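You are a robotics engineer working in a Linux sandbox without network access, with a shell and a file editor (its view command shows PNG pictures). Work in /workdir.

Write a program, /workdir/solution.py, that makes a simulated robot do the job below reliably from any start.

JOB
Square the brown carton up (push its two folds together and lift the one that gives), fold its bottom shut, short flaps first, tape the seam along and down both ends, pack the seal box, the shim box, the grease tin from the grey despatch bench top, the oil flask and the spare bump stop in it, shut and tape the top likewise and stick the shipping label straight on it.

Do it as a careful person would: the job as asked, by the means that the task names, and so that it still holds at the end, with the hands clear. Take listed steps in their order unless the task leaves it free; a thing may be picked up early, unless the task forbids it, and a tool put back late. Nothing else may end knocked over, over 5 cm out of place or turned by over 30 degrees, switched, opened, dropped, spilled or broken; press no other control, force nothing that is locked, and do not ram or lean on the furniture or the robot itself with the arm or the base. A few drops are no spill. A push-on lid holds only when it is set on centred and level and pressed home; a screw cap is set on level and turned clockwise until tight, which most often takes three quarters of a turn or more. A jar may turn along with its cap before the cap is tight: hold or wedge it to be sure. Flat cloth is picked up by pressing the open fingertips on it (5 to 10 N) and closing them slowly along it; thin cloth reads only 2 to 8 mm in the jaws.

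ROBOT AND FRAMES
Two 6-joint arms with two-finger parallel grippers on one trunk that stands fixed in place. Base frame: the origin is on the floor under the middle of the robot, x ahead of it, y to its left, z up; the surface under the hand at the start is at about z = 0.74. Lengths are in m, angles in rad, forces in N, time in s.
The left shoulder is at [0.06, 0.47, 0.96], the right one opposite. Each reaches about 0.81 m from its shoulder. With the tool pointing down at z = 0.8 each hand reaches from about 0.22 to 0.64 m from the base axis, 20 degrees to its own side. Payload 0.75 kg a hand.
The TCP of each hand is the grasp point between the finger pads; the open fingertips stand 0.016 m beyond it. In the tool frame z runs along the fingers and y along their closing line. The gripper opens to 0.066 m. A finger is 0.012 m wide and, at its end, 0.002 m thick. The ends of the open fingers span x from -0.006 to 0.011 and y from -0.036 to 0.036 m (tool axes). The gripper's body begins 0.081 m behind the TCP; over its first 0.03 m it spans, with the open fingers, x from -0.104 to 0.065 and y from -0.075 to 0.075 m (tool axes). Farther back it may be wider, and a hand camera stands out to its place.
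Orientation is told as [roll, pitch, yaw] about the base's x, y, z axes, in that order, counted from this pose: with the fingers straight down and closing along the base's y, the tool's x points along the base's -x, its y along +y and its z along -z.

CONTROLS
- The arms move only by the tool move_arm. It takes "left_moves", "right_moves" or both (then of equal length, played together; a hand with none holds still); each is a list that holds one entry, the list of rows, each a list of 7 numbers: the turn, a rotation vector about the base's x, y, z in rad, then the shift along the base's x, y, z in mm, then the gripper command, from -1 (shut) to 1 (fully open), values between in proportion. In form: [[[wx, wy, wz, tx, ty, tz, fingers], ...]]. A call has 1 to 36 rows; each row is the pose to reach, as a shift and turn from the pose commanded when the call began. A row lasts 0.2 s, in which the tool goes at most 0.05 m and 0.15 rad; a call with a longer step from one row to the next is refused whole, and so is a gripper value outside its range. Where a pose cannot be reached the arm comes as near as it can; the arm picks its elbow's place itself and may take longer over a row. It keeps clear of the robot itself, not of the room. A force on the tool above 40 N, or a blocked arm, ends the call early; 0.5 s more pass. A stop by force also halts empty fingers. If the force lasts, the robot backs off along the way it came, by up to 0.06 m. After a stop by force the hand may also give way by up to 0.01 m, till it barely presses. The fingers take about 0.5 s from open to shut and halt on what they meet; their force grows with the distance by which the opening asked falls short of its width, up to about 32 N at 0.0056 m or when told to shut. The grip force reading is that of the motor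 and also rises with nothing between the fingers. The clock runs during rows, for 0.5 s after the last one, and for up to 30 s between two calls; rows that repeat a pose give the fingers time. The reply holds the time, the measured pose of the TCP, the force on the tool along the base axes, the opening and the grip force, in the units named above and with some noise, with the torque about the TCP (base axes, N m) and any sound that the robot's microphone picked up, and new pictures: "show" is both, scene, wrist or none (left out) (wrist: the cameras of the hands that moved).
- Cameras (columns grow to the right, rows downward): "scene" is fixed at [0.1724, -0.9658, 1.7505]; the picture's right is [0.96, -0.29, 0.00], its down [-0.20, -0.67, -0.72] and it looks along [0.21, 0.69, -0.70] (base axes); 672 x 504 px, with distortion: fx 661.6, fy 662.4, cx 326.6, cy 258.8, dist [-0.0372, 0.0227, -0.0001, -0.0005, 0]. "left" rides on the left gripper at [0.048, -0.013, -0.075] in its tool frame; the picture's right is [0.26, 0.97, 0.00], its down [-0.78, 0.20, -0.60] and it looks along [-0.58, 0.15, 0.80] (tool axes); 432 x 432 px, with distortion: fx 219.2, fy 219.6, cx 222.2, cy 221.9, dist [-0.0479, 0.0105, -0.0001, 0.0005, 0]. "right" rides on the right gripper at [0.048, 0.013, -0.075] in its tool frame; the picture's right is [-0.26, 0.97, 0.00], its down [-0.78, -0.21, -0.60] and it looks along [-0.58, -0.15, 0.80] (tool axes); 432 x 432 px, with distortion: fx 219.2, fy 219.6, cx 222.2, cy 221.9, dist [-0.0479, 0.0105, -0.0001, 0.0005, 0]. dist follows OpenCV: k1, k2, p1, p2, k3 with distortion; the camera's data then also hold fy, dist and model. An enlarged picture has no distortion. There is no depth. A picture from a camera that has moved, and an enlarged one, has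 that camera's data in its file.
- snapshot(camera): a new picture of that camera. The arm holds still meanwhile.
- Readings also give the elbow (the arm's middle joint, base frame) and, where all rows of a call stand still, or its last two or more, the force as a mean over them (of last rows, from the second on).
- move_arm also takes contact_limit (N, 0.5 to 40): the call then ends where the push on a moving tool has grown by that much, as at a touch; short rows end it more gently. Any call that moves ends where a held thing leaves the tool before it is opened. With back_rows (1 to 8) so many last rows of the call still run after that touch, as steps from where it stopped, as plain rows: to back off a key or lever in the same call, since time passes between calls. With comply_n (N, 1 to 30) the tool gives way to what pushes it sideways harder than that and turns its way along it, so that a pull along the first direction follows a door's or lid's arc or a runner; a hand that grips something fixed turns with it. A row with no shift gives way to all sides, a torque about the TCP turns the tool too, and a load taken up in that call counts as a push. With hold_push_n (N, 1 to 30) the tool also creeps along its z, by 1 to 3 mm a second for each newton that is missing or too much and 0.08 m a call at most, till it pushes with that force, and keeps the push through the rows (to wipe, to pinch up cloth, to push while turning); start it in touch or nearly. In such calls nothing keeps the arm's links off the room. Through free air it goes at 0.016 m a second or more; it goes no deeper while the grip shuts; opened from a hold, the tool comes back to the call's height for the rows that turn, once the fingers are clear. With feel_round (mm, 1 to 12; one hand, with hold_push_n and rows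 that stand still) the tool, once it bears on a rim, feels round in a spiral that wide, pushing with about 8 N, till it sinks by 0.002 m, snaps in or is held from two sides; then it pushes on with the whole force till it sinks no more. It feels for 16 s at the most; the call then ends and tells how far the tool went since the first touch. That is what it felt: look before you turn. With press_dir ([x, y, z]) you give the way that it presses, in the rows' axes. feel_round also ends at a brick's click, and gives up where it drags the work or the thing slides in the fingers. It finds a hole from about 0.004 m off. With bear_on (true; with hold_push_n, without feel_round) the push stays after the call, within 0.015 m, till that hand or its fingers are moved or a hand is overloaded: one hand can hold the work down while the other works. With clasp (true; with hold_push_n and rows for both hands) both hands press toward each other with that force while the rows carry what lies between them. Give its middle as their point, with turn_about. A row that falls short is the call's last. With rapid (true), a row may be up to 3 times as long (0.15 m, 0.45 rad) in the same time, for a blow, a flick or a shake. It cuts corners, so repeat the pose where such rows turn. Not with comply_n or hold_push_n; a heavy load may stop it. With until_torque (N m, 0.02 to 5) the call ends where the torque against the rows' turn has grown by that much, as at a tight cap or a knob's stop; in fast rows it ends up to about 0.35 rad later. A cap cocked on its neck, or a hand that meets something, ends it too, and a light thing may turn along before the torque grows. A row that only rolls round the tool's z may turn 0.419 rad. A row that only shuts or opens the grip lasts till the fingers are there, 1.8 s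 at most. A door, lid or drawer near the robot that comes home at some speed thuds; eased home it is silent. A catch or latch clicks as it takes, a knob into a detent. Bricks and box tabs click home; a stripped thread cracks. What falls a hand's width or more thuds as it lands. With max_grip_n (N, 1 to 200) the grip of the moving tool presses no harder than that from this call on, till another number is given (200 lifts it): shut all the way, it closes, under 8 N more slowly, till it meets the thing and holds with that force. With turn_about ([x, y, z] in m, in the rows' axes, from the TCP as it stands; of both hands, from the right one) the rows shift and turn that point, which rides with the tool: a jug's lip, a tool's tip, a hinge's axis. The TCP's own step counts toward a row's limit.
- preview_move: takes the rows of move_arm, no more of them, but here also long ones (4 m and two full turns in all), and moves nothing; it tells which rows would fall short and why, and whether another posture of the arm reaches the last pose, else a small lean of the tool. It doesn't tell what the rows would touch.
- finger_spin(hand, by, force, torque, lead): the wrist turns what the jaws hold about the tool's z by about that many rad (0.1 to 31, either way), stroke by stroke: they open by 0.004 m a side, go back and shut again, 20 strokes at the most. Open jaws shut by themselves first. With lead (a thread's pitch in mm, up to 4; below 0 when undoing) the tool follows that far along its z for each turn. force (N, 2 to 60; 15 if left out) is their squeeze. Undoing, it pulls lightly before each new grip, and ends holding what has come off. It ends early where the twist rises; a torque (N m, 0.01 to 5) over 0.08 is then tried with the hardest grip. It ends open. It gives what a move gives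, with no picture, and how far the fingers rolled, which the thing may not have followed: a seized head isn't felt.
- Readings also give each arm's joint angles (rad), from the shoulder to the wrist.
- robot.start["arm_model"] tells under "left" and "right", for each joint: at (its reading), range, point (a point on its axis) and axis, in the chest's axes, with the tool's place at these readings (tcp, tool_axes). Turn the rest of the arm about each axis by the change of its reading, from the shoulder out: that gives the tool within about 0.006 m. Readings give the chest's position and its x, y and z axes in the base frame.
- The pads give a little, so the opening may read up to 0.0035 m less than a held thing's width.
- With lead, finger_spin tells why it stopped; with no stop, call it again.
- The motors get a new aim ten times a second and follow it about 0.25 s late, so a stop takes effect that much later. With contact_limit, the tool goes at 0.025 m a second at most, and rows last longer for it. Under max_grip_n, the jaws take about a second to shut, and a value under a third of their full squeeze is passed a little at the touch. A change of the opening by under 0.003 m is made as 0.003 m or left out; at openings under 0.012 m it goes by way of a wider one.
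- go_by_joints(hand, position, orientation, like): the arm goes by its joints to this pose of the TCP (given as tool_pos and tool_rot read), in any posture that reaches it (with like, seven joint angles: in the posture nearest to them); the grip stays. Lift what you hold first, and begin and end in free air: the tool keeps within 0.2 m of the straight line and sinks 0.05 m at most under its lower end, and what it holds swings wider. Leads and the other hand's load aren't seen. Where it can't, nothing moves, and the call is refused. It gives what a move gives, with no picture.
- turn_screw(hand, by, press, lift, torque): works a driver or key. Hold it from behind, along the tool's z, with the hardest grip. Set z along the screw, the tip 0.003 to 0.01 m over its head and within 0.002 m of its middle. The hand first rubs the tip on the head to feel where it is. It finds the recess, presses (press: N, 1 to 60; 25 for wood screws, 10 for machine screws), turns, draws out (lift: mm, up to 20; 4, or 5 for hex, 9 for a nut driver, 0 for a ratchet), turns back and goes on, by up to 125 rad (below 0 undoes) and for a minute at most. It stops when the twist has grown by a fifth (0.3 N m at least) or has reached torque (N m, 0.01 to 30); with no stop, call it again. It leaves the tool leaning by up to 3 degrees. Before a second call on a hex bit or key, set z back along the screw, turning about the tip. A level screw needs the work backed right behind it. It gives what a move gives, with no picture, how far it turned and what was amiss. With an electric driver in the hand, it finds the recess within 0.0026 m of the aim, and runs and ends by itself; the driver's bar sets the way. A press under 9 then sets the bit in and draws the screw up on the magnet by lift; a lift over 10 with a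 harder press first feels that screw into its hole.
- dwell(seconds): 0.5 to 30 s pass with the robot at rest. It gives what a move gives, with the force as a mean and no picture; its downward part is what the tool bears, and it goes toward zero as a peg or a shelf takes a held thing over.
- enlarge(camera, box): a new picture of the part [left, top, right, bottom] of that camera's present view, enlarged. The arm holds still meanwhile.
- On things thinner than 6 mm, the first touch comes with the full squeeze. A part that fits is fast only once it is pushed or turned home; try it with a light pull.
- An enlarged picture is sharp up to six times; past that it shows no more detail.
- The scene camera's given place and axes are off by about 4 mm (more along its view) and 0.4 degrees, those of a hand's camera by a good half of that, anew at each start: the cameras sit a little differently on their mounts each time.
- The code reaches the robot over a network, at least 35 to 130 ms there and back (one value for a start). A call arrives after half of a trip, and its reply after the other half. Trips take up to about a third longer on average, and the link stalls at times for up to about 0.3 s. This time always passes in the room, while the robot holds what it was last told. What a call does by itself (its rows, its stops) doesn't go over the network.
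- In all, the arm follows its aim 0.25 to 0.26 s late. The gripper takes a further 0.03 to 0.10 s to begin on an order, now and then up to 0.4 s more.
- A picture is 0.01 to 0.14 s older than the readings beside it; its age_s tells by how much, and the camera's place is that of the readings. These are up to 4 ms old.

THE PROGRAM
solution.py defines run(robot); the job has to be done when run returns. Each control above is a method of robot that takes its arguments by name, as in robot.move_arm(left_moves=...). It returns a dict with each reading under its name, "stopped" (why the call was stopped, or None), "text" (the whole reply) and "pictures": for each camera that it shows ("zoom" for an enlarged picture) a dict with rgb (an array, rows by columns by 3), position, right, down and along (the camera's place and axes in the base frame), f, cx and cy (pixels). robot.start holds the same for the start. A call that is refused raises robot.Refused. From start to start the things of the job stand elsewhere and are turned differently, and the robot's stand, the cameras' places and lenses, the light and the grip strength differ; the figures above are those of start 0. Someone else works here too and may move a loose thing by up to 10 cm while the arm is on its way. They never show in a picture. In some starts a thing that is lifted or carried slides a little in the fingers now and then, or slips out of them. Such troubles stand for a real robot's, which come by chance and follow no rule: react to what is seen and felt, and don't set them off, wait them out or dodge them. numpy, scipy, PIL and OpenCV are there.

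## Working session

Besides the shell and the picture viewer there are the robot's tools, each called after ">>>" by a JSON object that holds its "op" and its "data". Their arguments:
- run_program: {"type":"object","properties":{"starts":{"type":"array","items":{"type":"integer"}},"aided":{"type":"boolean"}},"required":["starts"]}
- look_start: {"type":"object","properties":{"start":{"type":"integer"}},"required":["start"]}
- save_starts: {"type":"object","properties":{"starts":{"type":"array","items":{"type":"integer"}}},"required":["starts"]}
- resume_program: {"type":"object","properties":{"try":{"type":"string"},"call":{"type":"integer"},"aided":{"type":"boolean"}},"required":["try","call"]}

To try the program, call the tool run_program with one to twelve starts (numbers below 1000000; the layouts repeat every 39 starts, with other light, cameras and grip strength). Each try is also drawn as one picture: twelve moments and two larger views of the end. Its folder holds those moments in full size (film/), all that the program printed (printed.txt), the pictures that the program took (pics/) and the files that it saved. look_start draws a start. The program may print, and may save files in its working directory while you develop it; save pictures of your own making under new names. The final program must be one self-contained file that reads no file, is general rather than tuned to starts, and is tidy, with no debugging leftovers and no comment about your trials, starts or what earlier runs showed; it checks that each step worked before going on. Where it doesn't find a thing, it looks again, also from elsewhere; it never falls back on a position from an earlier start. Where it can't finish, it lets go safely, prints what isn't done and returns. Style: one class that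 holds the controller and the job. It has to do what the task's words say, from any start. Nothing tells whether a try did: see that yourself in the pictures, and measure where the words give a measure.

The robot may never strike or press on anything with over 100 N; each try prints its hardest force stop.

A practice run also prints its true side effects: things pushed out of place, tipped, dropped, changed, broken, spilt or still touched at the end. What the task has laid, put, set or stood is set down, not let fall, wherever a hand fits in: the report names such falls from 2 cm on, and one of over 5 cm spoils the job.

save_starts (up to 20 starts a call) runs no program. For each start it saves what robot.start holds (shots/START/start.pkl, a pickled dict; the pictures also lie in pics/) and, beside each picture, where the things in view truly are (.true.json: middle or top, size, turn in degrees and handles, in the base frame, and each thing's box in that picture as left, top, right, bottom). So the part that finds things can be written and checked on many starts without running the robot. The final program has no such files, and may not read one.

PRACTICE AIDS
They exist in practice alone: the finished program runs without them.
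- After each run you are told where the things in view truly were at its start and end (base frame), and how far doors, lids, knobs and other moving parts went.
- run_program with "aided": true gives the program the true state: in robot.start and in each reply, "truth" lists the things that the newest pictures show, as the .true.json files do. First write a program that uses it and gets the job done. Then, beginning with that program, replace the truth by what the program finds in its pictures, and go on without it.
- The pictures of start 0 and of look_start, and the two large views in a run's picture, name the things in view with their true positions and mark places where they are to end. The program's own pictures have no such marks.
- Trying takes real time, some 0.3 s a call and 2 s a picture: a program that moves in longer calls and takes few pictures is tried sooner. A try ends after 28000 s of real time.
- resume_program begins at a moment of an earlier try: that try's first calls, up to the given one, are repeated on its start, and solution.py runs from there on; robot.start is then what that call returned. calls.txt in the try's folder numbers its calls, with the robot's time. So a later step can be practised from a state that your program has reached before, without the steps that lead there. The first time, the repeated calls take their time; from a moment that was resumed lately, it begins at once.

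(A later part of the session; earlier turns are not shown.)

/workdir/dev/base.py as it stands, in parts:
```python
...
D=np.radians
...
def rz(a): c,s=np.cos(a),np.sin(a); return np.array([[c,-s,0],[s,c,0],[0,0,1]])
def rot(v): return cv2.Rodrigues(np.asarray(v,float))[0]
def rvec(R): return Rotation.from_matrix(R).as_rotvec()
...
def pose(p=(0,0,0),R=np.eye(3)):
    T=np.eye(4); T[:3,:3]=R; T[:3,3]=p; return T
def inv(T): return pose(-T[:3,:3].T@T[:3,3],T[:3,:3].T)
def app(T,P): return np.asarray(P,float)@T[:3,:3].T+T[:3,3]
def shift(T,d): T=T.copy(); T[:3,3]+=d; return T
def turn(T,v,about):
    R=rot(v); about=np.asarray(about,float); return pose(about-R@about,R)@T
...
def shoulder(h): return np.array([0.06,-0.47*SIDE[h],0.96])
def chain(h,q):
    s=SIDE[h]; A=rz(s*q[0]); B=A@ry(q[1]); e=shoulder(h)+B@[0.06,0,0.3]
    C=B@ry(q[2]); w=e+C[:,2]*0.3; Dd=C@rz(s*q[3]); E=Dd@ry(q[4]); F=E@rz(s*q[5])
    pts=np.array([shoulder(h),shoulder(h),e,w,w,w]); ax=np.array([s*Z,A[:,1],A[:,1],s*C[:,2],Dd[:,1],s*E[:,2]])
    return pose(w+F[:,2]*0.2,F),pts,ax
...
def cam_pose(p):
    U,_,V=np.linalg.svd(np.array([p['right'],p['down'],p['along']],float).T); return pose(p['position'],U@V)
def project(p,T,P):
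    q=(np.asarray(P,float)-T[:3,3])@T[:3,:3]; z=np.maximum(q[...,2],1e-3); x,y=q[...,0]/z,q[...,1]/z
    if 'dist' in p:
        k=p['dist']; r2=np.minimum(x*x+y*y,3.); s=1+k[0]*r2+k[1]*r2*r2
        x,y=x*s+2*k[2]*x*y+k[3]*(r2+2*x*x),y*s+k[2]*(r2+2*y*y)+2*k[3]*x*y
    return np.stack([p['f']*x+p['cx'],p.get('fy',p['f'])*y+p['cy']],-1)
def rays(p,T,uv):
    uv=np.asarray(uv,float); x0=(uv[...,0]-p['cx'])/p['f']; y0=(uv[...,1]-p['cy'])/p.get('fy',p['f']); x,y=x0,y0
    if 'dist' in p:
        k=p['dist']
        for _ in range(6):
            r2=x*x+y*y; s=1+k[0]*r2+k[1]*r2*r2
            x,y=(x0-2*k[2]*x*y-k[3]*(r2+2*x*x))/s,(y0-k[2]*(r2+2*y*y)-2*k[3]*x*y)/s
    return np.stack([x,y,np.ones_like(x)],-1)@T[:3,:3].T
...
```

View /workdir/tmp/m1.png

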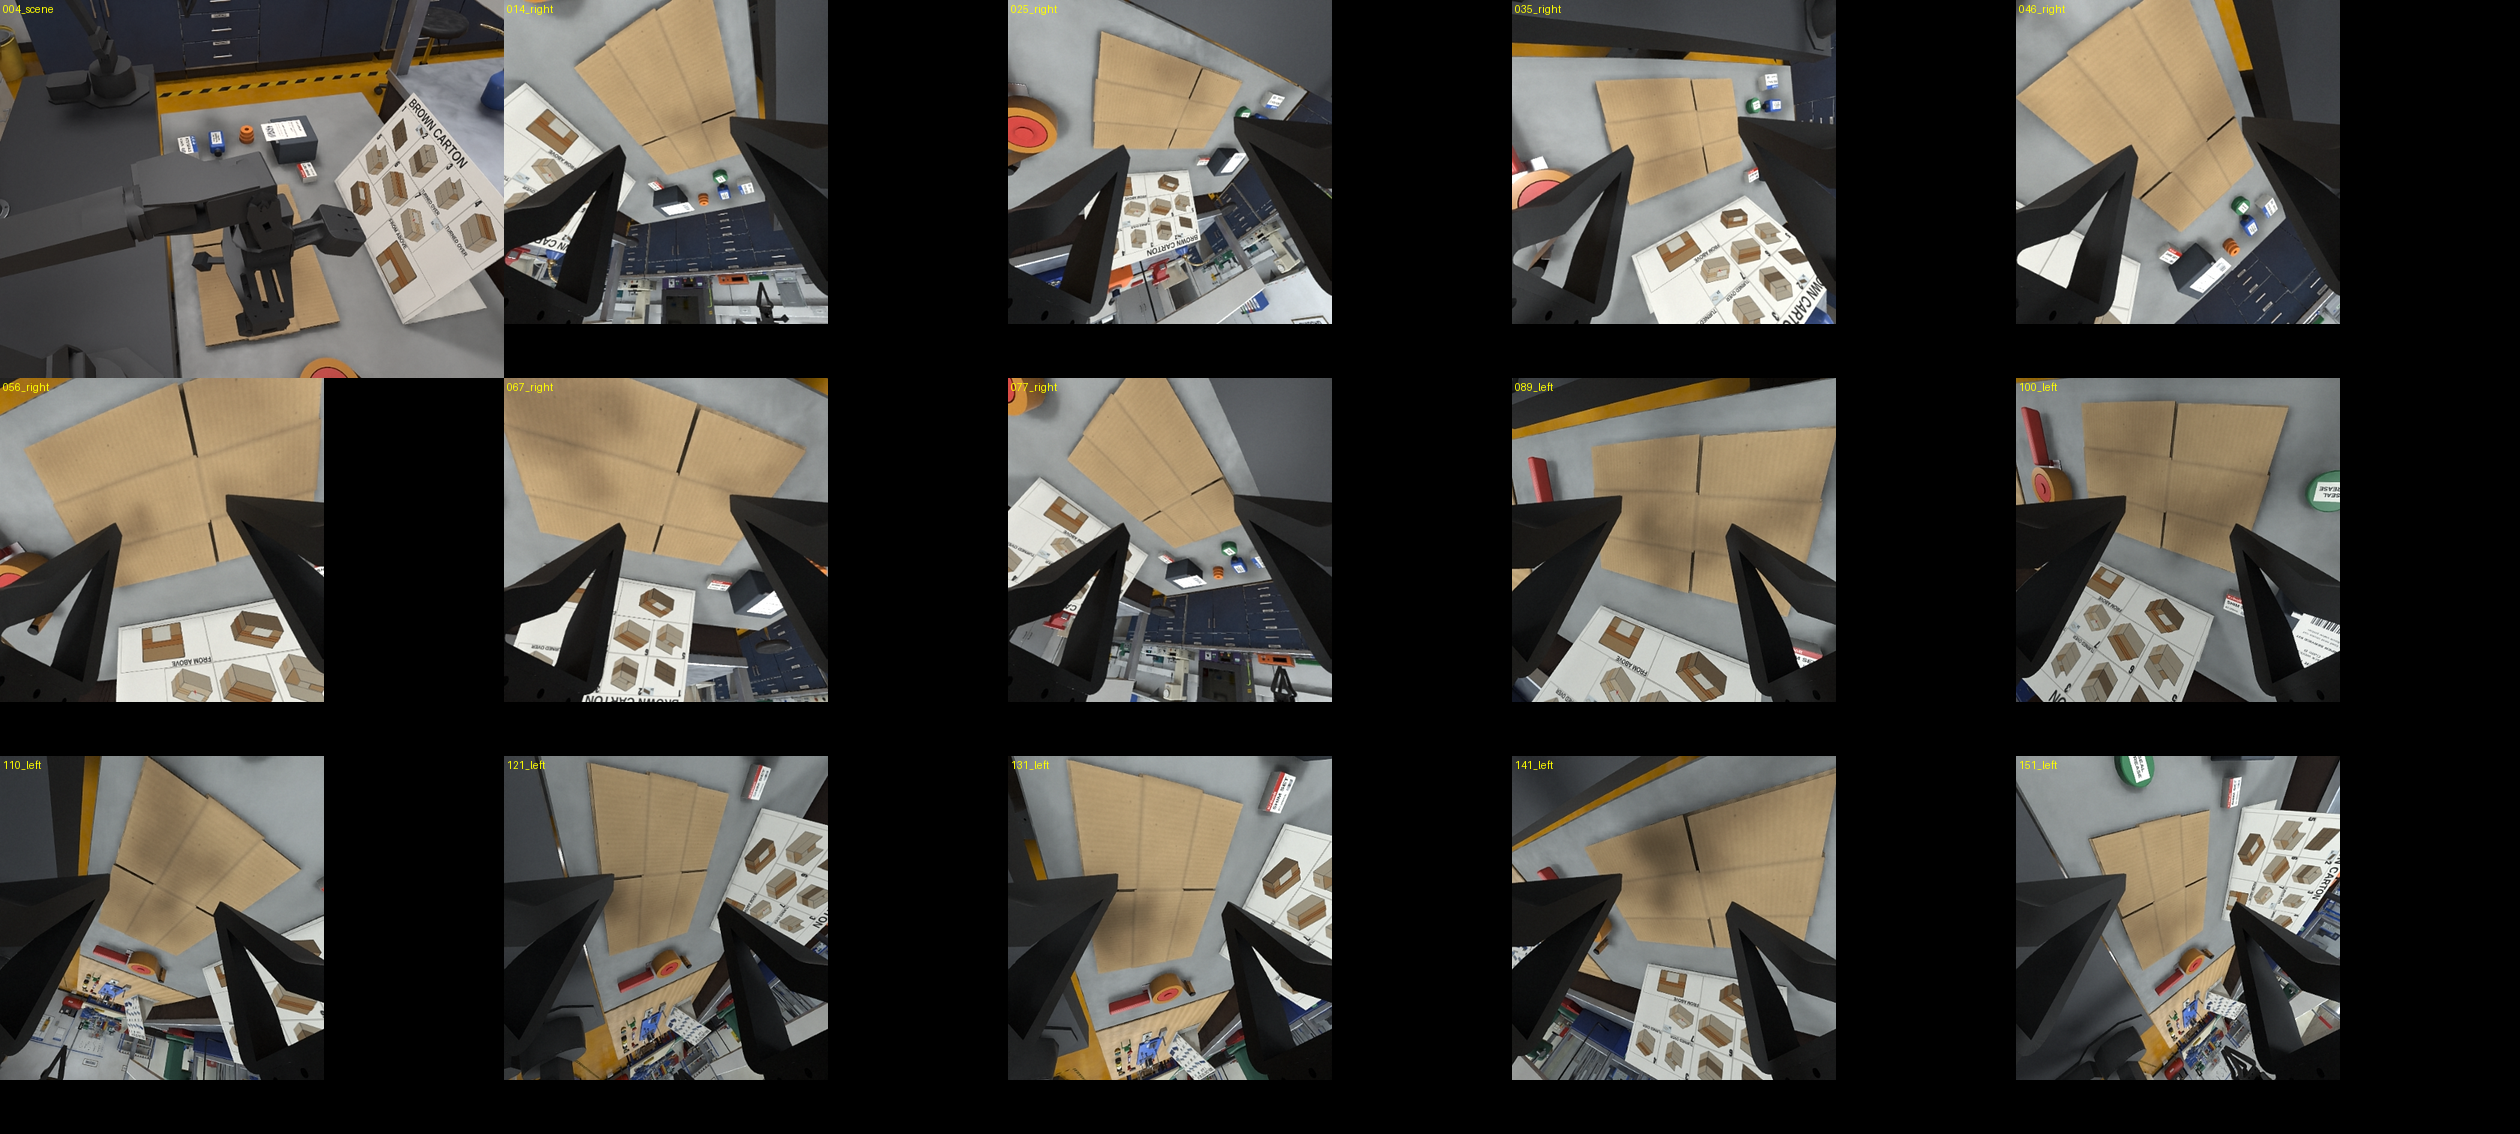

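```bash
cd /workdir; cat > dev/cart.py <<'E'
from base import *
from scipy.ndimage import map_coordinates
G=dict(L=0.24,W=0.17,H=0.101,t=0.0035,hs=0.047,hl=0.051,fs=0.086,fl=0.085,gs=0.004,gl=0.004)
WALLS=('front','right','back','left')
def panels(T,theta=np.pi/2,flaps=np.zeros(8),g=G):
    """12 panels: walls, bottom flaps, top flaps (front,right,back,left). carton frame: origin middle of the front wall's inner face"""
    L,W,t=g['L'],g['W'],g['t']; e=np.array([np.cos(theta),0,np.sin(theta)])
    c=[-X*L/2,X*L/2,X*L/2+e*W,-X*L/2+e*W]; C=np.zeros((12,3)); A=np.zeros((12,3,3)); Hf=np.zeros((12,3))
    for i in range(4):
        a,b=c[i],c[(i+1)%4]; ln=W if i%2 else L; u=(b-a)/ln; n=np.array([u[2],0,-u[0]]); o=(a+b)/2
        h,f,gap=(g['hs'],g['fs'],g['gs']) if i%2 else (g['hl'],g['fl'],g['gl'])
        C[i]=o+n*t/2; A[i]=[u,Y,n]; Hf[i]=[ln/2,h,t/2]
        for k,sg in ((4+i,-1),(8+i,1)):
            ph=flaps[k-4]; d=sg*Y*np.cos(ph)-n*np.sin(ph); m=n*np.cos(ph)+sg*Y*np.sin(ph)
            C[k]=o+sg*h*Y+d*f/2+m*t/2; A[k]=[u,d,m]; Hf[k]=[ln/2-gap,f/2,t/2]
    return app(T,C),A@T[:3,:3].T,Hf
def hit(o,d,B):
    C,A,Hf=B; oo=np.einsum('kij,kj->ki',A,o-C); dd=np.einsum('kij,nj->nki',A,d); dd=np.where(np.abs(dd)<1e-9,1e-9,dd)
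    t0=(-np.sign(dd)*Hf-oo)/dd; t1=(np.sign(dd)*Hf-oo)/dd; a=t0.max(2); ok=(a<t1.min(2))&(a>0)
    a=np.where(ok,a,np.inf); k=a.argmin(1); dist=a.min(1); return dist,np.where(np.isfinite(dist),k,-1)
def samples(B,eye,step=0.008):
    C,A,Hf=B; K=[];U=[];N=[]
    for k in range(len(C)):
        w=np.sign(A[k,2]@(eye-C[k]))
        for ax in (0,1):
            n=max(2,int(2*Hf[k,1-ax]/step)); v=(np.arange(n)+.5)/n*2-1
            for sg in(-1,1):
                u=np.zeros((n,3)); u[:,ax]=sg; u[:,1-ax]=v; u[:,2]=w; U.append(u); K+= [k]*n; N+=[ax]*n
    return np.array(K),np.concatenate(U),np.array(N)
def pts(B,K,U): return B[0][K]+np.einsum('ni,nij->nj',U*B[2][K],B[1][K])
def brown(rgb):
    f=rgb.astype(np.float32); return f[...,0]-f[...,2]
def draw(p,T,B,col=(0,255,0),sc=2,img=None):
    im=cv2.resize(p['rgb'],None,fx=sc,fy=sc,interpolation=cv2.INTER_CUBIC) if img is None else img
    K,U,N=samples(B,T[:3,3],0.003); P=pts(B,K,U); d=P-T[:3,3]; r=np.linalg.norm(d,axis=1)
    dist,_=hit(T[:3,3],d/r[:,None],B); ok=(dist>r-0.002)&(d@T[:3,2]>0.01)
    for u in np.round((project(p,T,P[ok])+.5)*sc-.5).astype(int):
        if 0<=u[0]<im.shape[1] and 0<=u[1]<im.shape[0]: im[u[1],u[0]]=col
    return im
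def save(path,ims,cols=3):
    h=max(i.shape[0] for i in ims); w=max(i.shape[1] for i in ims); rows=-(-len(ims)//cols); M=np.zeros((h*rows,w*cols,3),np.uint8)
    for k,i in enumerate(ims): M[k//cols*h:k//cols*h+i.shape[0],k%cols*w:k%cols*w+i.shape[1]]=i
    cv2.imwrite(path,M[...,::-1])
def measure(p,T,B,R):
    eye=T[:3,3]; K,U,N=samples(B,eye); P=pts(B,K,U); i=np.arange(len(K))
    out=B[1][K,N]*U[i,N][:,None]; tan=B[1][K,1-N]
    u=project(p,T,P); t=project(p,T,P+tan*1e-3)-u; n=np.c_[t[:,1],-t[:,0]]; n/=np.linalg.norm(n,axis=1)[:,None]+1e-9
    n*=np.sign(((project(p,T,P+out*1e-3)-u)*n).sum(1))[:,None]
    d=P-eye; r=np.linalg.norm(d,axis=1); dist,_=hit(eye,d/r[:,None],B)
    H,W=p['rgb'].shape[:2]
    ok=(dist>r-0.002)&(d@T[:3,2]>0.02)&(u[:,0]>3)&(u[:,1]>3)&(u[:,0]<W-4)&(u[:,1]<H-4)
    for off in (1,3,6): ok&=hit(eye,rays(p,T,u+n*(off+2.)),B)[1]<0
    K,U,u,n=K[ok],U[ok],u[ok],n[ok]
    if 'br' not in p: p['br']=cv2.GaussianBlur(brown(p['rgb']),(0,0),0.8); p['v']=p['rgb'].max(2).astype(np.float32)
    s=np.arange(-R-3,R+3.01,0.5); Q=u[:,None]+n[:,None]*s[None,:,None]; co=[Q[...,1],Q[...,0]]
    b=map_coordinates(p['br'],co,order=1,mode='nearest'); v=map_coordinates(p['v'],co,order=1,mode='nearest')
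    g=b[:,4:-8]-b[:,8:-4]; g=np.where((v[:,12:]>55)&(b[:,:-12]>20)&(b[:,12:]<b[:,:-12]*0.5),g,0); j=np.clip(g.argmax(1),1,g.shape[1]-2); i=np.arange(len(K))
    a,c,e=g[i,j-1],g[i,j],g[i,j+1]; ok=(c>10)&(a>0)&(e>0)&(c>=a)&(c>=e)
    off=s[6:-6][j]+0.25*(a-e)/np.minimum(a-2*c+e,-1e-6)
    return K[ok],U[ok],(u+n*off[:,None])[ok],n[ok]
E
cat > tmp/cal1.py <<'E'
import sys; sys.path.insert(0,'/workdir/dev')
from cart import *
run=sys.argv[1]
V=pickle.load(open(f'/workdir/runs/{run}/views.pkl','rb')); Tr={}
for v in V: Tr.update(v['truth'])
c=np.array(Tr['brown carton']['centre']); b=np.array(Tr['brown carton back wall']['centre'])
a=np.array(Tr['brown carton back wall']['pivot'])-c
yaw=np.arctan2(a[1],a[0]); TC=pose([c[0],c[1],0.7435],rz(yaw)); B=panels(TC,D(2))
ims=[]; out=[]
for p in V[2:]:
    T0=cam_pose(p); T=T0; x=np.zeros(6)
    f=lambda x:pose(T0[:3,3]+x[3:],rot(x[:3])@T0[:3,:3])
    for R in (35,25,15,8,4,3,3):
        K,U,u,n=measure(p,f(x),B,R); P=pts(B,K,U)
        r=least_squares(lambda x:np.r_[((project(p,f(x),P)-u)*n).sum(1),x[3:]/0.02*max(R/8,.3)],x,loss='cauchy',f_scale=max(R/8,.4)); x=r.x
    cov=np.linalg.inv(r.jac.T@r.jac); h=p['cam']
    Tt=f(x)@inv(T0)@p['tool'][h]; E=inv(p['tool'][h])@Tt
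    print(h[0],len(K),f'{np.std(r.fun[:-3]):.2f}','q',p['q'][h].round(2),'rot(tool)',np.degrees(rvec(E[:3,:3])).round(1),'tcp(base)',((Tt-p['tool'][h])[:3,3]*1000).round(1),'sd',(np.sqrt(np.diag(cov))[3:].max()*500).round(1))
    ims.append(draw(p,f(x),B)); out.append(dict(h=h,q=p['q'][h],T0=T0,T=f(x),tool=p['tool'][h],K=K,U=U,u=u,n=n,p={k:v for k,v in p.items() if k not in('rgb','br','v')},TC=TC))
save('/workdir/tmp/m1.png',[ims[i] for i in (5,30)],2); pickle.dump(out,open(f'/workdir/tmp/cal_{run}.pkl','wb'))
E
python3 tmp/cal1.py 006_start21
```

```text
r 149 0.21 q [ 0.66  0.51  1.07  0.23  1.91 -0.23] rot(tool) [ 0.8 -0.8 -0.1] tcp(base) [ 2.4 -0.3 -7.1] sd 1.3
r 192 0.53 q [ 1.28 -0.34  1.99 -0.42  1.45 -0.5 ] rot(tool) [ 1.1 -0.9 -0.6] tcp(base) [ 4.3  4.2 -2.8] sd 1.2
r 160 0.19 q [ 0.46 -0.35  2.    0.16  1.32 -0.94] rot(tool) [ 1.1 -0.  -0.7] tcp(base) [ 3.9  0.9 -4.8] sd 1.6
r 148 0.44 q [ 1.52  0.3   1.51 -0.53  1.76 -0.22] rot(tool) [ 0.9 -1.5 -0.4] tcp(base) [ 4.4  2.5 -1.1] sd 1.8
r 147 0.17 q [ 0.68 -0.02  1.58  0.05  1.61 -0.55] rot(tool) [ 1.1 -0.6 -0.4] tcp(base) [ 3.6  0.6 -5.7] sd 1.8
r 215 0.61 q [ 0.2  -0.66  2.12  0.44  1.52 -0.38] rot(tool) [ 1.1 -0.8 -0.6] tcp(base) [ 2.8 -1.1 -8.1] sd 1.7
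r 193 0.60 q [-0.32 -0.5   2.26  0.74  1.67 -0.44] rot(tool) [ 1.2 -0.7 -0.4] tcp(base) [ -1.2   0.1 -11. ] sd 1.7
r 120 0.20 q [ 0.79  0.52  0.99 -0.02  1.92 -0.99] rot(tool) [ 1.1  0.  -0.1] tcp(base) [ 2.1  1.8 -5.8] sd 2.4
r 188 0.21 q [-0.    0.19  1.52  0.61  1.91 -0.12] rot(tool) [ 1.1 -1.   0.1] tcp(base) [-1.8  1.2 -9.5] sd 1.8
r 159 0.25 q [ 0.27  0.1   1.78  0.48  1.56 -0.32] rot(tool) [ 1.2 -0.7 -0.3] tcp(base) [ 0.1 -0.6 -8.5] sd 1.4
r 141 0.52 q [ 1.37  0.48  1.16 -0.39  1.85  0.52] rot(tool) [-0.2 -1.6 -0.2] tcp(base) [ 4.1  0.8 -1. ] sd 1.4
r 155 0.24 q [ 0.43  0.49  1.27  0.27  1.8  -0.83] rot(tool) [ 1.1  0.  -0.2] tcp(base) [ 0.9  0.6 -7.7] sd 1.1
r 192 0.27 q [ 0.16  0.06  1.84  0.57  1.52 -0.49] rot(tool) [ 1.3 -0.4 -0.4] tcp(base) [ 0.4  0.1 -8.6] sd 1.6
r 144 0.38 q [ 1.08 -0.55  2.32 -0.21  1.12  0.05] rot(tool) [ 0.4 -1.4 -0.9] tcp(base) [ 5.   2.2 -2.6] sd 1.4
r 101 0.28 q [0.74 0.39 1.47 0.16 1.44 0.76] rot(tool) [-0.3 -1.9 -0.6] tcp(base) [-0.6 -2.5 -5.2] sd 1.1
r 129 0.27 q [ 0.69  0.63  0.98 -0.01  1.87 -0.55] rot(tool) [ 0.8 -0.6 -0.4] tcp(base) [ 3.4 -1.4 -6. ] sd 1.1
r 135 0.39 q [ 1.42  0.04  1.96 -0.66  1.38 -0.12] rot(tool) [ 0.8 -1.5 -0.7] tcp(base) [ 3.7  4.5 -1.6] sd 1.1
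r 118 0.30 q [ 1.02  0.19  1.74 -0.08  1.16  0.53] rot(tool) [-0.1 -1.6 -0.9] tcp(base) [ 2.4 -0.4 -3.2] sd 0.9
r 69 0.23 q [0.69 0.39 1.4  0.1  1.53 0.41] rot(tool) [ 0.1 -1.5 -0.5] tcp(base) [ 1.5 -2.7 -5.4] sd 4.6
r 169 0.24 q [ 0.41  0.48  0.94  0.34  2.03 -0.43] rot(tool) [ 1.  -0.7  0. ] tcp(base) [ 0.9  0.5 -8. ] sd 2.2
r 147 0.35 q [ 1.08 -0.51  2.14 -0.17  1.27 -0.06] rot(tool) [ 0.6 -1.4 -0.8] tcp(base) [ 4.8  1.3 -3.5] sd 1.3
r 187 0.59 q [ 1.53 -0.55  2.2  -0.56  1.52 -0.18] rot(tool) [ 0.8 -1.4 -0.5] tcp(base) [ 5.   5.6 -1.5] sd 1.5
l 111 0.64 q [ 1.33  0.85  0.62 -0.37  1.52 -0.6 ] rot(tool) [-0.4  3.2  0.9] tcp(base) [11.9  0.5 -1.4] sd 1.7
l 142 0.41 q [0.91 0.88 0.66 0.58 1.46 0.61] rot(tool) [-3.5  0.8  0.7] tcp(base) [  3.5   3.2 -11.1] sd 1.0
l 208 0.39 q [ 0.96  0.26  1.48  0.12  1.06 -0.75] rot(tool) [0.3 3.1 1.8] tcp(base) [ 7.8  1.  -7.5] sd 1.4
l 132 0.23 q [ 1.41  0.5   1.16 -0.47  1.37 -0.02] rot(tool) [-2.   2.2  1.3] tcp(base) [14.3  1.8 -0.2] sd 1.0
l 158 0.37 q [0.8  0.49 1.26 0.55 1.18 0.52] rot(tool) [-3.2  1.2  1.5] tcp(base) [  1.9   2.  -10.7] sd 1.5
l 173 0.52 q [ 1.22  0.64  0.71 -0.22  1.72 -0.51] rot(tool) [-0.6  3.1  0.4] tcp(base) [11.8  2.6 -2.3] sd 1.5
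l 173 0.30 q [ 1.38  0.14  1.75 -0.46  0.94  0.14] rot(tool) [-1.8  1.9  2.1] tcp(base) [14.8  0.8 -2.3] sd 1.1
l 184 0.55 q [ 0.94  0.31  1.58  0.32  0.98 -0.5 ] rot(tool) [-0.4  3.2  1.9] tcp(base) [ 6.   1.2 -7.8] sd 1.0
l 171 0.29 q [1.01 0.01 1.87 0.26 0.81 0.24] rot(tool) [-2.1  2.3  2.2] tcp(base) [ 7.   1.2 -8.6] sd 1.2
l 211 0.62 q [0.96 0.02 1.51 0.32 1.21 0.39] rot(tool) [-3.   1.8  1.4] tcp(base) [ 7.9  1.  -9.7] sd 1.8
l 152 0.22 q [ 1.44  0.36  1.37 -0.51  1.25 -0.1 ] rot(tool) [-1.7  2.2  1.5] tcp(base) [15.1  1.  -0. ] sd 1.2
l 198 0.54 q [ 1.19  0.36  1.31 -0.19  1.28 -0.38] rot(tool) [-1.   2.9  1.4] tcp(base) [12.   2.2 -3.3] sd 1.2
l 191 0.24 q [0.66 0.58 0.94 0.62 1.56 0.3 ] rot(tool) [-3.2  1.6  0.6] tcp(base) [  0.5   1.5 -10.5] sd 2.8
l 155 0.57 q [ 1.25  0.52  1.17 -0.33  1.29 -0.32] rot(tool) [-1.1  2.8  1.4] tcp(base) [13.   2.  -1.6] sd 1.0
l 200 0.58 q [0.98 0.27 1.24 0.24 1.35 0.3 ] rot(tool) [-2.9  1.9  1.1] tcp(base) [ 8.3  2.3 -8.4] sd 1.4
l 152 0.28 q [1.2  0.32 1.19 0.04 1.28 0.68] rot(tool) [-3.1  0.8  1.3] tcp(base) [10.9  2.6 -7.3] sd 1.2
l 136 0.18 q [1.14 0.49 1.31 0.24 0.95 0.52] rot(tool) [-2.6  1.3  2. ] tcp(base) [ 7.2  3.2 -9.8] sd 1.2
l 185 0.27 q [ 1.04  0.48  1.19 -0.07  1.26 -0.84] rot(tool) [0.4 3.1 1.5] tcp(base) [ 9.9  2.1 -5.6] sd 1.3
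l 157 0.62 q [0.84 0.23 1.8  0.71 0.86 0.07] rot(tool) [-2.2  2.6  2. ] tcp(base) [ 0.6  0.2 -9.5] sd 0.8
l 191 0.31 q [ 1.5   0.07  1.86 -0.72  1.07 -0.08] rot(tool) [-1.6  2.   1.9] tcp(base) [16.5 -1.6  2. ] sd 1.3
l 176 0.65 q [1.02 0.   1.83 0.34 0.92 0.1 ] rot(tool) [-1.9  2.7  1.9] tcp(base) [ 7.8  1.3 -8.3] sd 2.0
l 144 0.24 q [0.67 0.98 0.62 0.79 1.62 0.28] rot(tool) [-3.3  1.8  0.1] tcp(base) [ -0.1   1.2 -10.4] sd 1.5
```

View /workdir/tmp/m1.png

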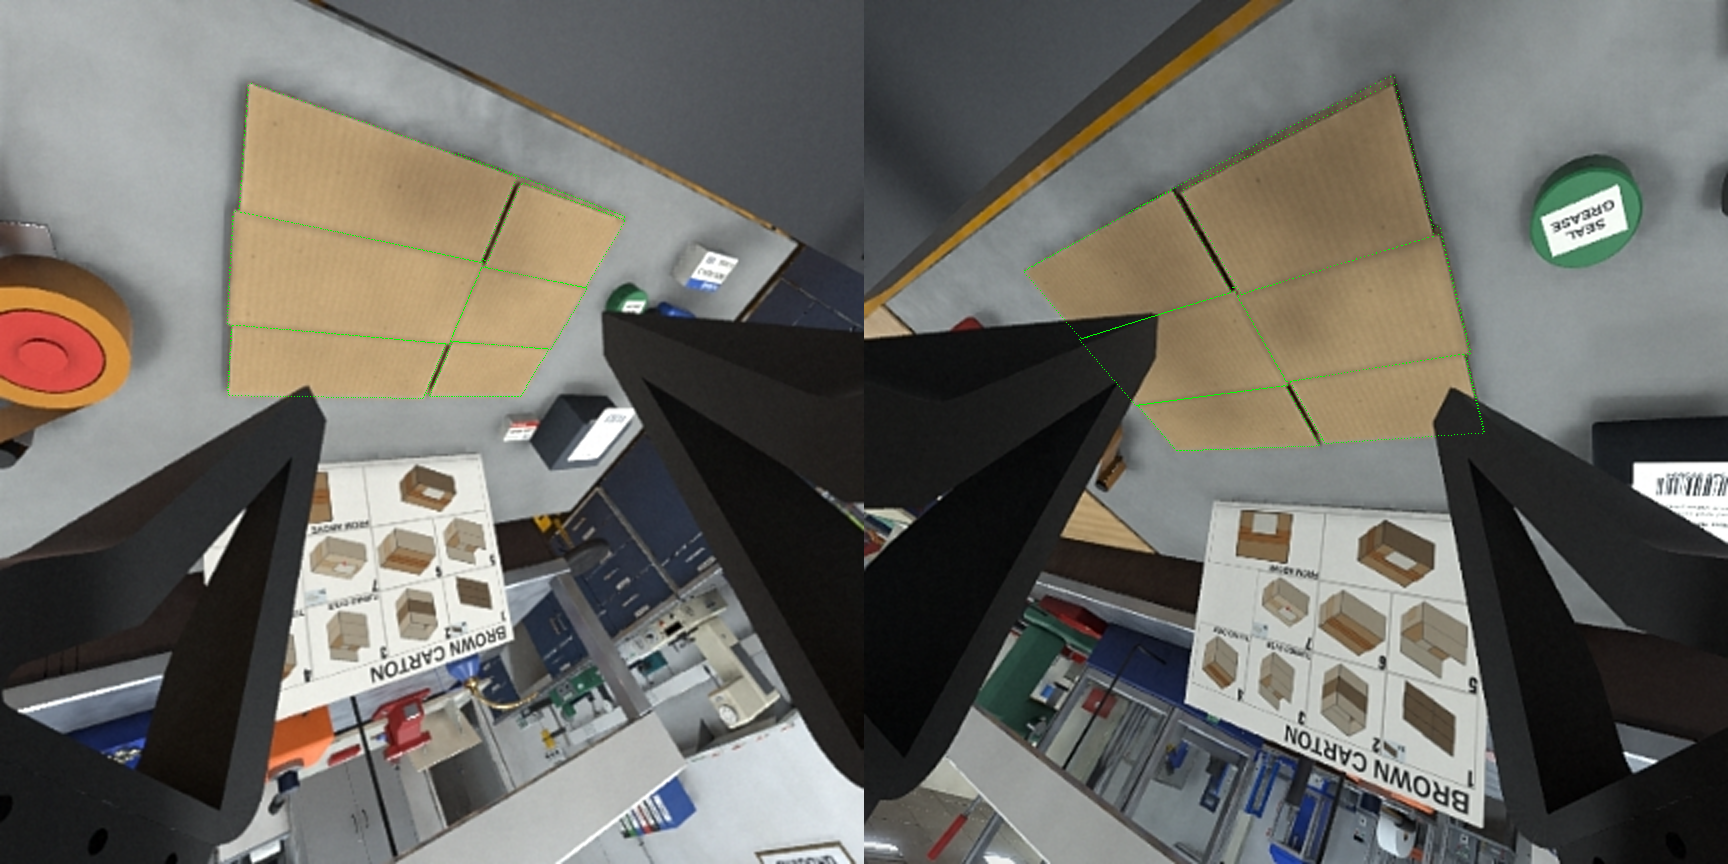

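```bash
cd /workdir; python3 tmp/cal1.py 006_start0 >/dev/null; cat > tmp/cal2.py <<'E'
import sys; sys.path.insert(0,'/workdir/dev')
from cart import *
def grav(h,q):
    T,P,A=chain(h,q); pts_=[(P[1]+P[2])/2,(P[2]+P[3])/2,P[3]+T[:3,2]*0.08]; m=[0.8,0.9,0.7]; first=[1,2,5]
    tau=np.zeros(6)
    for c,mm,f in zip(pts_,m,first):
        for j in range(f+1): tau[j]+=A[j]@np.cross(c-P[j],-Z*9.81*mm)
    return tau
def true_tool(h,q,tool,dq):
    return fk(h,q+dq)@inv(fk(h,q))@tool
for run in ('006_start21','006_start0'):
  O=pickle.load(open(f'/workdir/tmp/cal_{run}.pkl','rb'))
  for h in SIDE:
    V=[o for o in O if o['h']==h]; B=panels(V[0]['TC'],D(2)); tau=[grav(h,o['q']) for o in V]
    for mode in ('off','off+mount','off+mount+flex','off+mount+flex+base'):
        def cams(x):
            out=[]
            for o,t in zip(V,tau):
                dq=x[:6]+(x[12:18]*t if 'flex' in mode else 0)
                Tt=true_tool(h,o['q'],o['tool'],dq)
                if 'base' in mode: Tt=shift(turn(Tt,x[18:21],shoulder(h)),x[21:24])
                M=inv(o['tool'])@o['T0']
                if 'mount' in mode: M=M@pose(x[9:12],rot(x[6:9]))
                out.append(Tt@M)
            return out
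        def res(x): return np.concatenate([((project(o['p'],T,pts(B,o['K'],o['U']))-o['u'])*o['n']).sum(1) for o,T in zip(V,cams(x))]+[x[:6]/.1,x[6:9]/.002,x[9:12]/.001,x[12:18]/.01,x[18:21]/.002,x[21:]/.001])
        r=least_squares(res,np.zeros(24),loss='soft_l1',f_scale=.5); x=r.x
        E=np.array([(T@inv(inv(o['tool'])@o['T0'])-o['T']@inv(inv(o['tool'])@o['T0']))[:3,3] for o,T in zip(V,cams(x))])*1000
        print(run,h,mode,f'px {np.median(np.abs(r.fun))*1.48:.2f} tcp sd',E.std(0).round(1),'dq',np.degrees(x[:6]).round(2),'mount',np.degrees(x[6:9]).round(2),(x[9:12]*1e3).round(1),'flex',np.degrees(x[12:18]).round(2),'base',np.degrees(x[18:21]).round(2),(x[21:]*1e3).round(1))
E
python3 tmp/cal2.py
```

```text
006_start21 left off px 1.42 tcp sd [2.7 2.2 1.8] dq [ 0.11  1.79 -2.11 -2.55  2.65 -0.34] mount [0. 0. 0.] [0. 0. 0.] flex [0. 0. 0. 0. 0. 0.] base [0. 0. 0.] [0. 0. 0.]
006_start21 left off+mount px 0.56 tcp sd [1.2 1.3 0.7] dq [ 0.13 -0.26  0.12 -2.34  1.66 -0.77] mount [0.59 0.29 0.06] [ 1.  -0.5 10.7] flex [0. 0. 0. 0. 0. 0.] base [0. 0. 0.] [0. 0. 0.]
006_start21 left off+mount+flex px 0.44 tcp sd [0.9 1.2 0.6] dq [ 0.08  0.81  0.45 -2.28  1.96 -0.82] mount [0.27 0.24 0.05] [ 1.3 -1.4  8.6] flex [-0.   -0.07 -0.31 -0.26  0.85  0.  ] base [0. 0. 0.] [0. 0. 0.]
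006_start21 left off+mount+flex+base px 0.28 tcp sd [0.7 0.5 0.4] dq [ 0.56  0.27 -0.26 -2.35  2.13 -0.23] mount [ 0.03 -0.06 -0.05] [ 2.4 -1.7  3.6] flex [-0.   -0.01  0.09  0.38  0.02  0.  ] base [ 0.04  0.08 -0.  ] [ 8.9 -5.   2.2]
006_start21 right off px 0.65 tcp sd [2.9 2.  2.3] dq [ 0.62  0.67 -0.22 -1.   -1.14  0.26] mount [0. 0. 0.] [0. 0. 0.] flex [0. 0. 0. 0. 0. 0.] base [0. 0. 0.] [0. 0. 0.]
006_start21 right off+mount px 0.39 tcp sd [1.1 1.  1.1] dq [ 0.6   0.09  0.32 -1.06 -1.15  0.29] mount [-0.33  0.32  0.1 ] [-2.3 -1.5  2.5] flex [0. 0. 0. 0. 0. 0.] base [0. 0. 0.] [0. 0. 0.]
006_start21 right off+mount+flex px 0.30 tcp sd [0.6 1.  0.8] dq [ 0.57 -0.75 -0.31 -1.01 -1.22  0.24] mount [-0.21  0.34  0.08] [-2.7 -1.8  4.3] flex [0.   0.06 0.29 0.54 0.04 0.  ] base [0. 0. 0.] [0. 0. 0.]
006_start21 right off+mount+flex+base px 0.26 tcp sd [0.5 0.6 0.7] dq [ 0.35 -0.61 -0.05 -1.04 -1.09  0.04] mount [-0.23  0.32  0.06] [-2.9 -1.6  4.1] flex [ 0.    0.02  0.12 -0.01 -0.1  -0.  ] base [-0.24  0.32  0.  ] [-1.6  0.8  0.4]
006_start0 left off px 1.12 tcp sd [24.6  2.8  6.1] dq [ 0.27 -2.18  2.92  2.8  -5.27  2.5 ] mount [0. 0. 0.] [0. 0. 0.] flex [0. 0. 0. 0. 0. 0.] base [0. 0. 0.] [0. 0. 0.]
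006_start0 left off+mount px 0.55 tcp sd [25.   2.8  5.4] dq [ 0.28  0.87 -0.76  2.64 -3.7   3.09] mount [-0.84 -0.66 -0.06] [  2.7   1.7 -13.5] flex [0. 0. 0. 0. 0. 0.] base [0. 0. 0.] [0. 0. 0.]
006_start0 left off+mount+flex px 0.52 tcp sd [25.1  2.8  5.4] dq [ 0.28  0.06  0.7   2.68 -3.63  3.02] mount [-0.79 -0.55 -0.07] [  2.6   0.1 -10.7] flex [-0.    0.04 -0.31  0.97 -0.07  0.  ] base [0. 0. 0.] [0. 0. 0.]
006_start0 left off+mount+flex+base px 0.39 tcp sd [24.6  2.3  5.5] dq [-0.59  0.9  -0.51  2.7  -3.98  1.81] mount [-0.14 -0.06 -0.07] [ 0.8  1.6 -1.8] flex [ 0.   -0.03 -0.22  0.25  0.34  0.  ] base [-0.03  0.4   0.  ] [-14.9   6.1   2.2]
006_start0 right off px 1.51 tcp sd [1.9 4.6 3.2] dq [-0.44  0.6  -0.5   0.07  1.33 -1.86] mount [0. 0. 0.] [0. 0. 0.] flex [0. 0. 0. 0. 0. 0.] base [0. 0. 0.] [0. 0. 0.]
006_start0 right off+mount px 0.87 tcp sd [2.1 4.5 2. ] dq [-0.48 -1.13  0.76  0.13  1.25 -2.31] mount [0.75 0.04 0.49] [-3.   5.   9.8] flex [0. 0. 0. 0. 0. 0.] base [0. 0. 0.] [0. 0. 0.]
006_start0 right off+mount+flex px 0.55 tcp sd [1.5 3.8 1.7] dq [-0.46  0.6   2.05  0.12  1.73 -1.88] mount [0.16 0.1  0.07] [-2.2  0.8  7.1] flex [-0.   -0.13 -0.7  -0.84  0.49  0.  ] base [0. 0. 0.] [0. 0. 0.]
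006_start0 right off+mount+flex+base px 0.26 tcp sd [1.2 3.2 1.3] dq [ 0.02 -0.91  0.76  0.18  1.77 -1.4 ] mount [-0.2   0.16  0.08] [-1.8 -0.7  3.1] flex [-0.    0.03 -0.01  0.24  0.19  0.  ] base [-0.02  0.4   0.  ] [10.3  0.5  0.9]
```

```bash
cd /workdir; sed -i "s/for mode in (.*):/for mode in ('off+mount+base','off+mount+flex+base'):/; s#x\[18:21\]/.002,x\[21:\]/.001#x[18:21]/.005,x[21:]/.01#; s#x\[9:12\]/.001#x[9:12]/.0003#; s#E.std(0).round(1)#(np.median(np.abs(E-np.median(E,0)),0)*1.48).round(1)#; s/loss='soft_l1'/loss='cauchy'/" tmp/cal2.py; python3 tmp/cal2.py
```

```text
006_start21 left off+mount+base px 0.27 tcp sd [0.4 0.5 0.4] dq [ 0.49 -0.23  0.1  -2.36  2.18 -0.28] mount [ 0.01 -0.04 -0.03] [ 2.2 -1.3  3.2] flex [-0. -0. -0. -0. -0. -0.] base [ 0.41  0.3  -0.  ] [ 8.4 -5.7  1.9]
006_start21 left off+mount+flex+base px 0.27 tcp sd [0.4 0.5 0.4] dq [ 0.54 -0.01 -0.15 -2.36  2.16 -0.19] mount [ 0.02 -0.09 -0.02] [ 2.4 -1.5  3.5] flex [ 0.   -0.    0.08  0.25 -0.04  0.  ] base [ 0.24  0.16 -0.  ] [ 8.7 -5.5  2.2]
006_start21 right off+mount+base px 0.25 tcp sd [0.5 0.5 0.6] dq [ 0.32 -0.4   0.18 -1.05 -1.02  0.1 ] mount [-0.27  0.41  0.  ] [-3.2 -2.   4.3] flex [ 0. -0.  0. -0. -0. -0.] base [-0.25  0.31  0.  ] [-2.   0.8  0.8]
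006_start21 right off+mount+flex+base px 0.25 tcp sd [0.4 0.6 0.7] dq [ 0.33 -0.57 -0.03 -1.05 -1.06  0.1 ] mount [-0.26  0.41  0.  ] [-3.2 -1.8  4.2] flex [ 0.    0.02  0.1   0.04 -0.03 -0.  ] base [-0.25  0.3   0.  ] [-1.8  1.   0.5]
006_start0 left off+mount+base px 0.38 tcp sd [1.1 0.9 0.8] dq [-0.66  0.15 -1.02  2.7  -3.98  1.7 ] mount [-0.12 -0.01 -0.02] [ 0.4  2.1 -2.2] flex [ 0. -0. -0. -0.  0.  0.] base [0.14 0.69 0.  ] [-14.8   5.1   1. ]
006_start0 left off+mount+flex+base px 0.37 tcp sd [1.2 0.7 0.8] dq [-0.61  1.04 -0.6   2.71 -3.97  0.88] mount [-0.15  0.48 -0.77] [ 0.   1.6 -1.9] flex [ 0.   -0.04 -0.22  0.22  0.23  0.  ] base [-0.07  0.48  0.  ] [-14.9   6.3   2.6]
006_start0 right off+mount+base px 0.27 tcp sd [0.6 0.5 0.5] dq [ 0.03 -0.64  0.61  0.19  1.73 -1.31] mount [-0.19  0.19  0.01] [-1.8 -0.6  3.4] flex [-0.  0.  0.  0.  0. -0.] base [-0.05  0.45  0.  ] [ 9.5 -0.   1.3]
006_start0 right off+mount+flex+base px 0.25 tcp sd [0.9 0.6 0.7] dq [ 0.02 -0.93  0.77  0.18  1.78 -1.65] mount [-0.22  0.01  0.29] [-1.6 -0.9  3.1] flex [-0.    0.04 -0.01  0.32  0.24  0.  ] base [-0.04  0.44  0.  ] [10.6  0.7  1.5]
```

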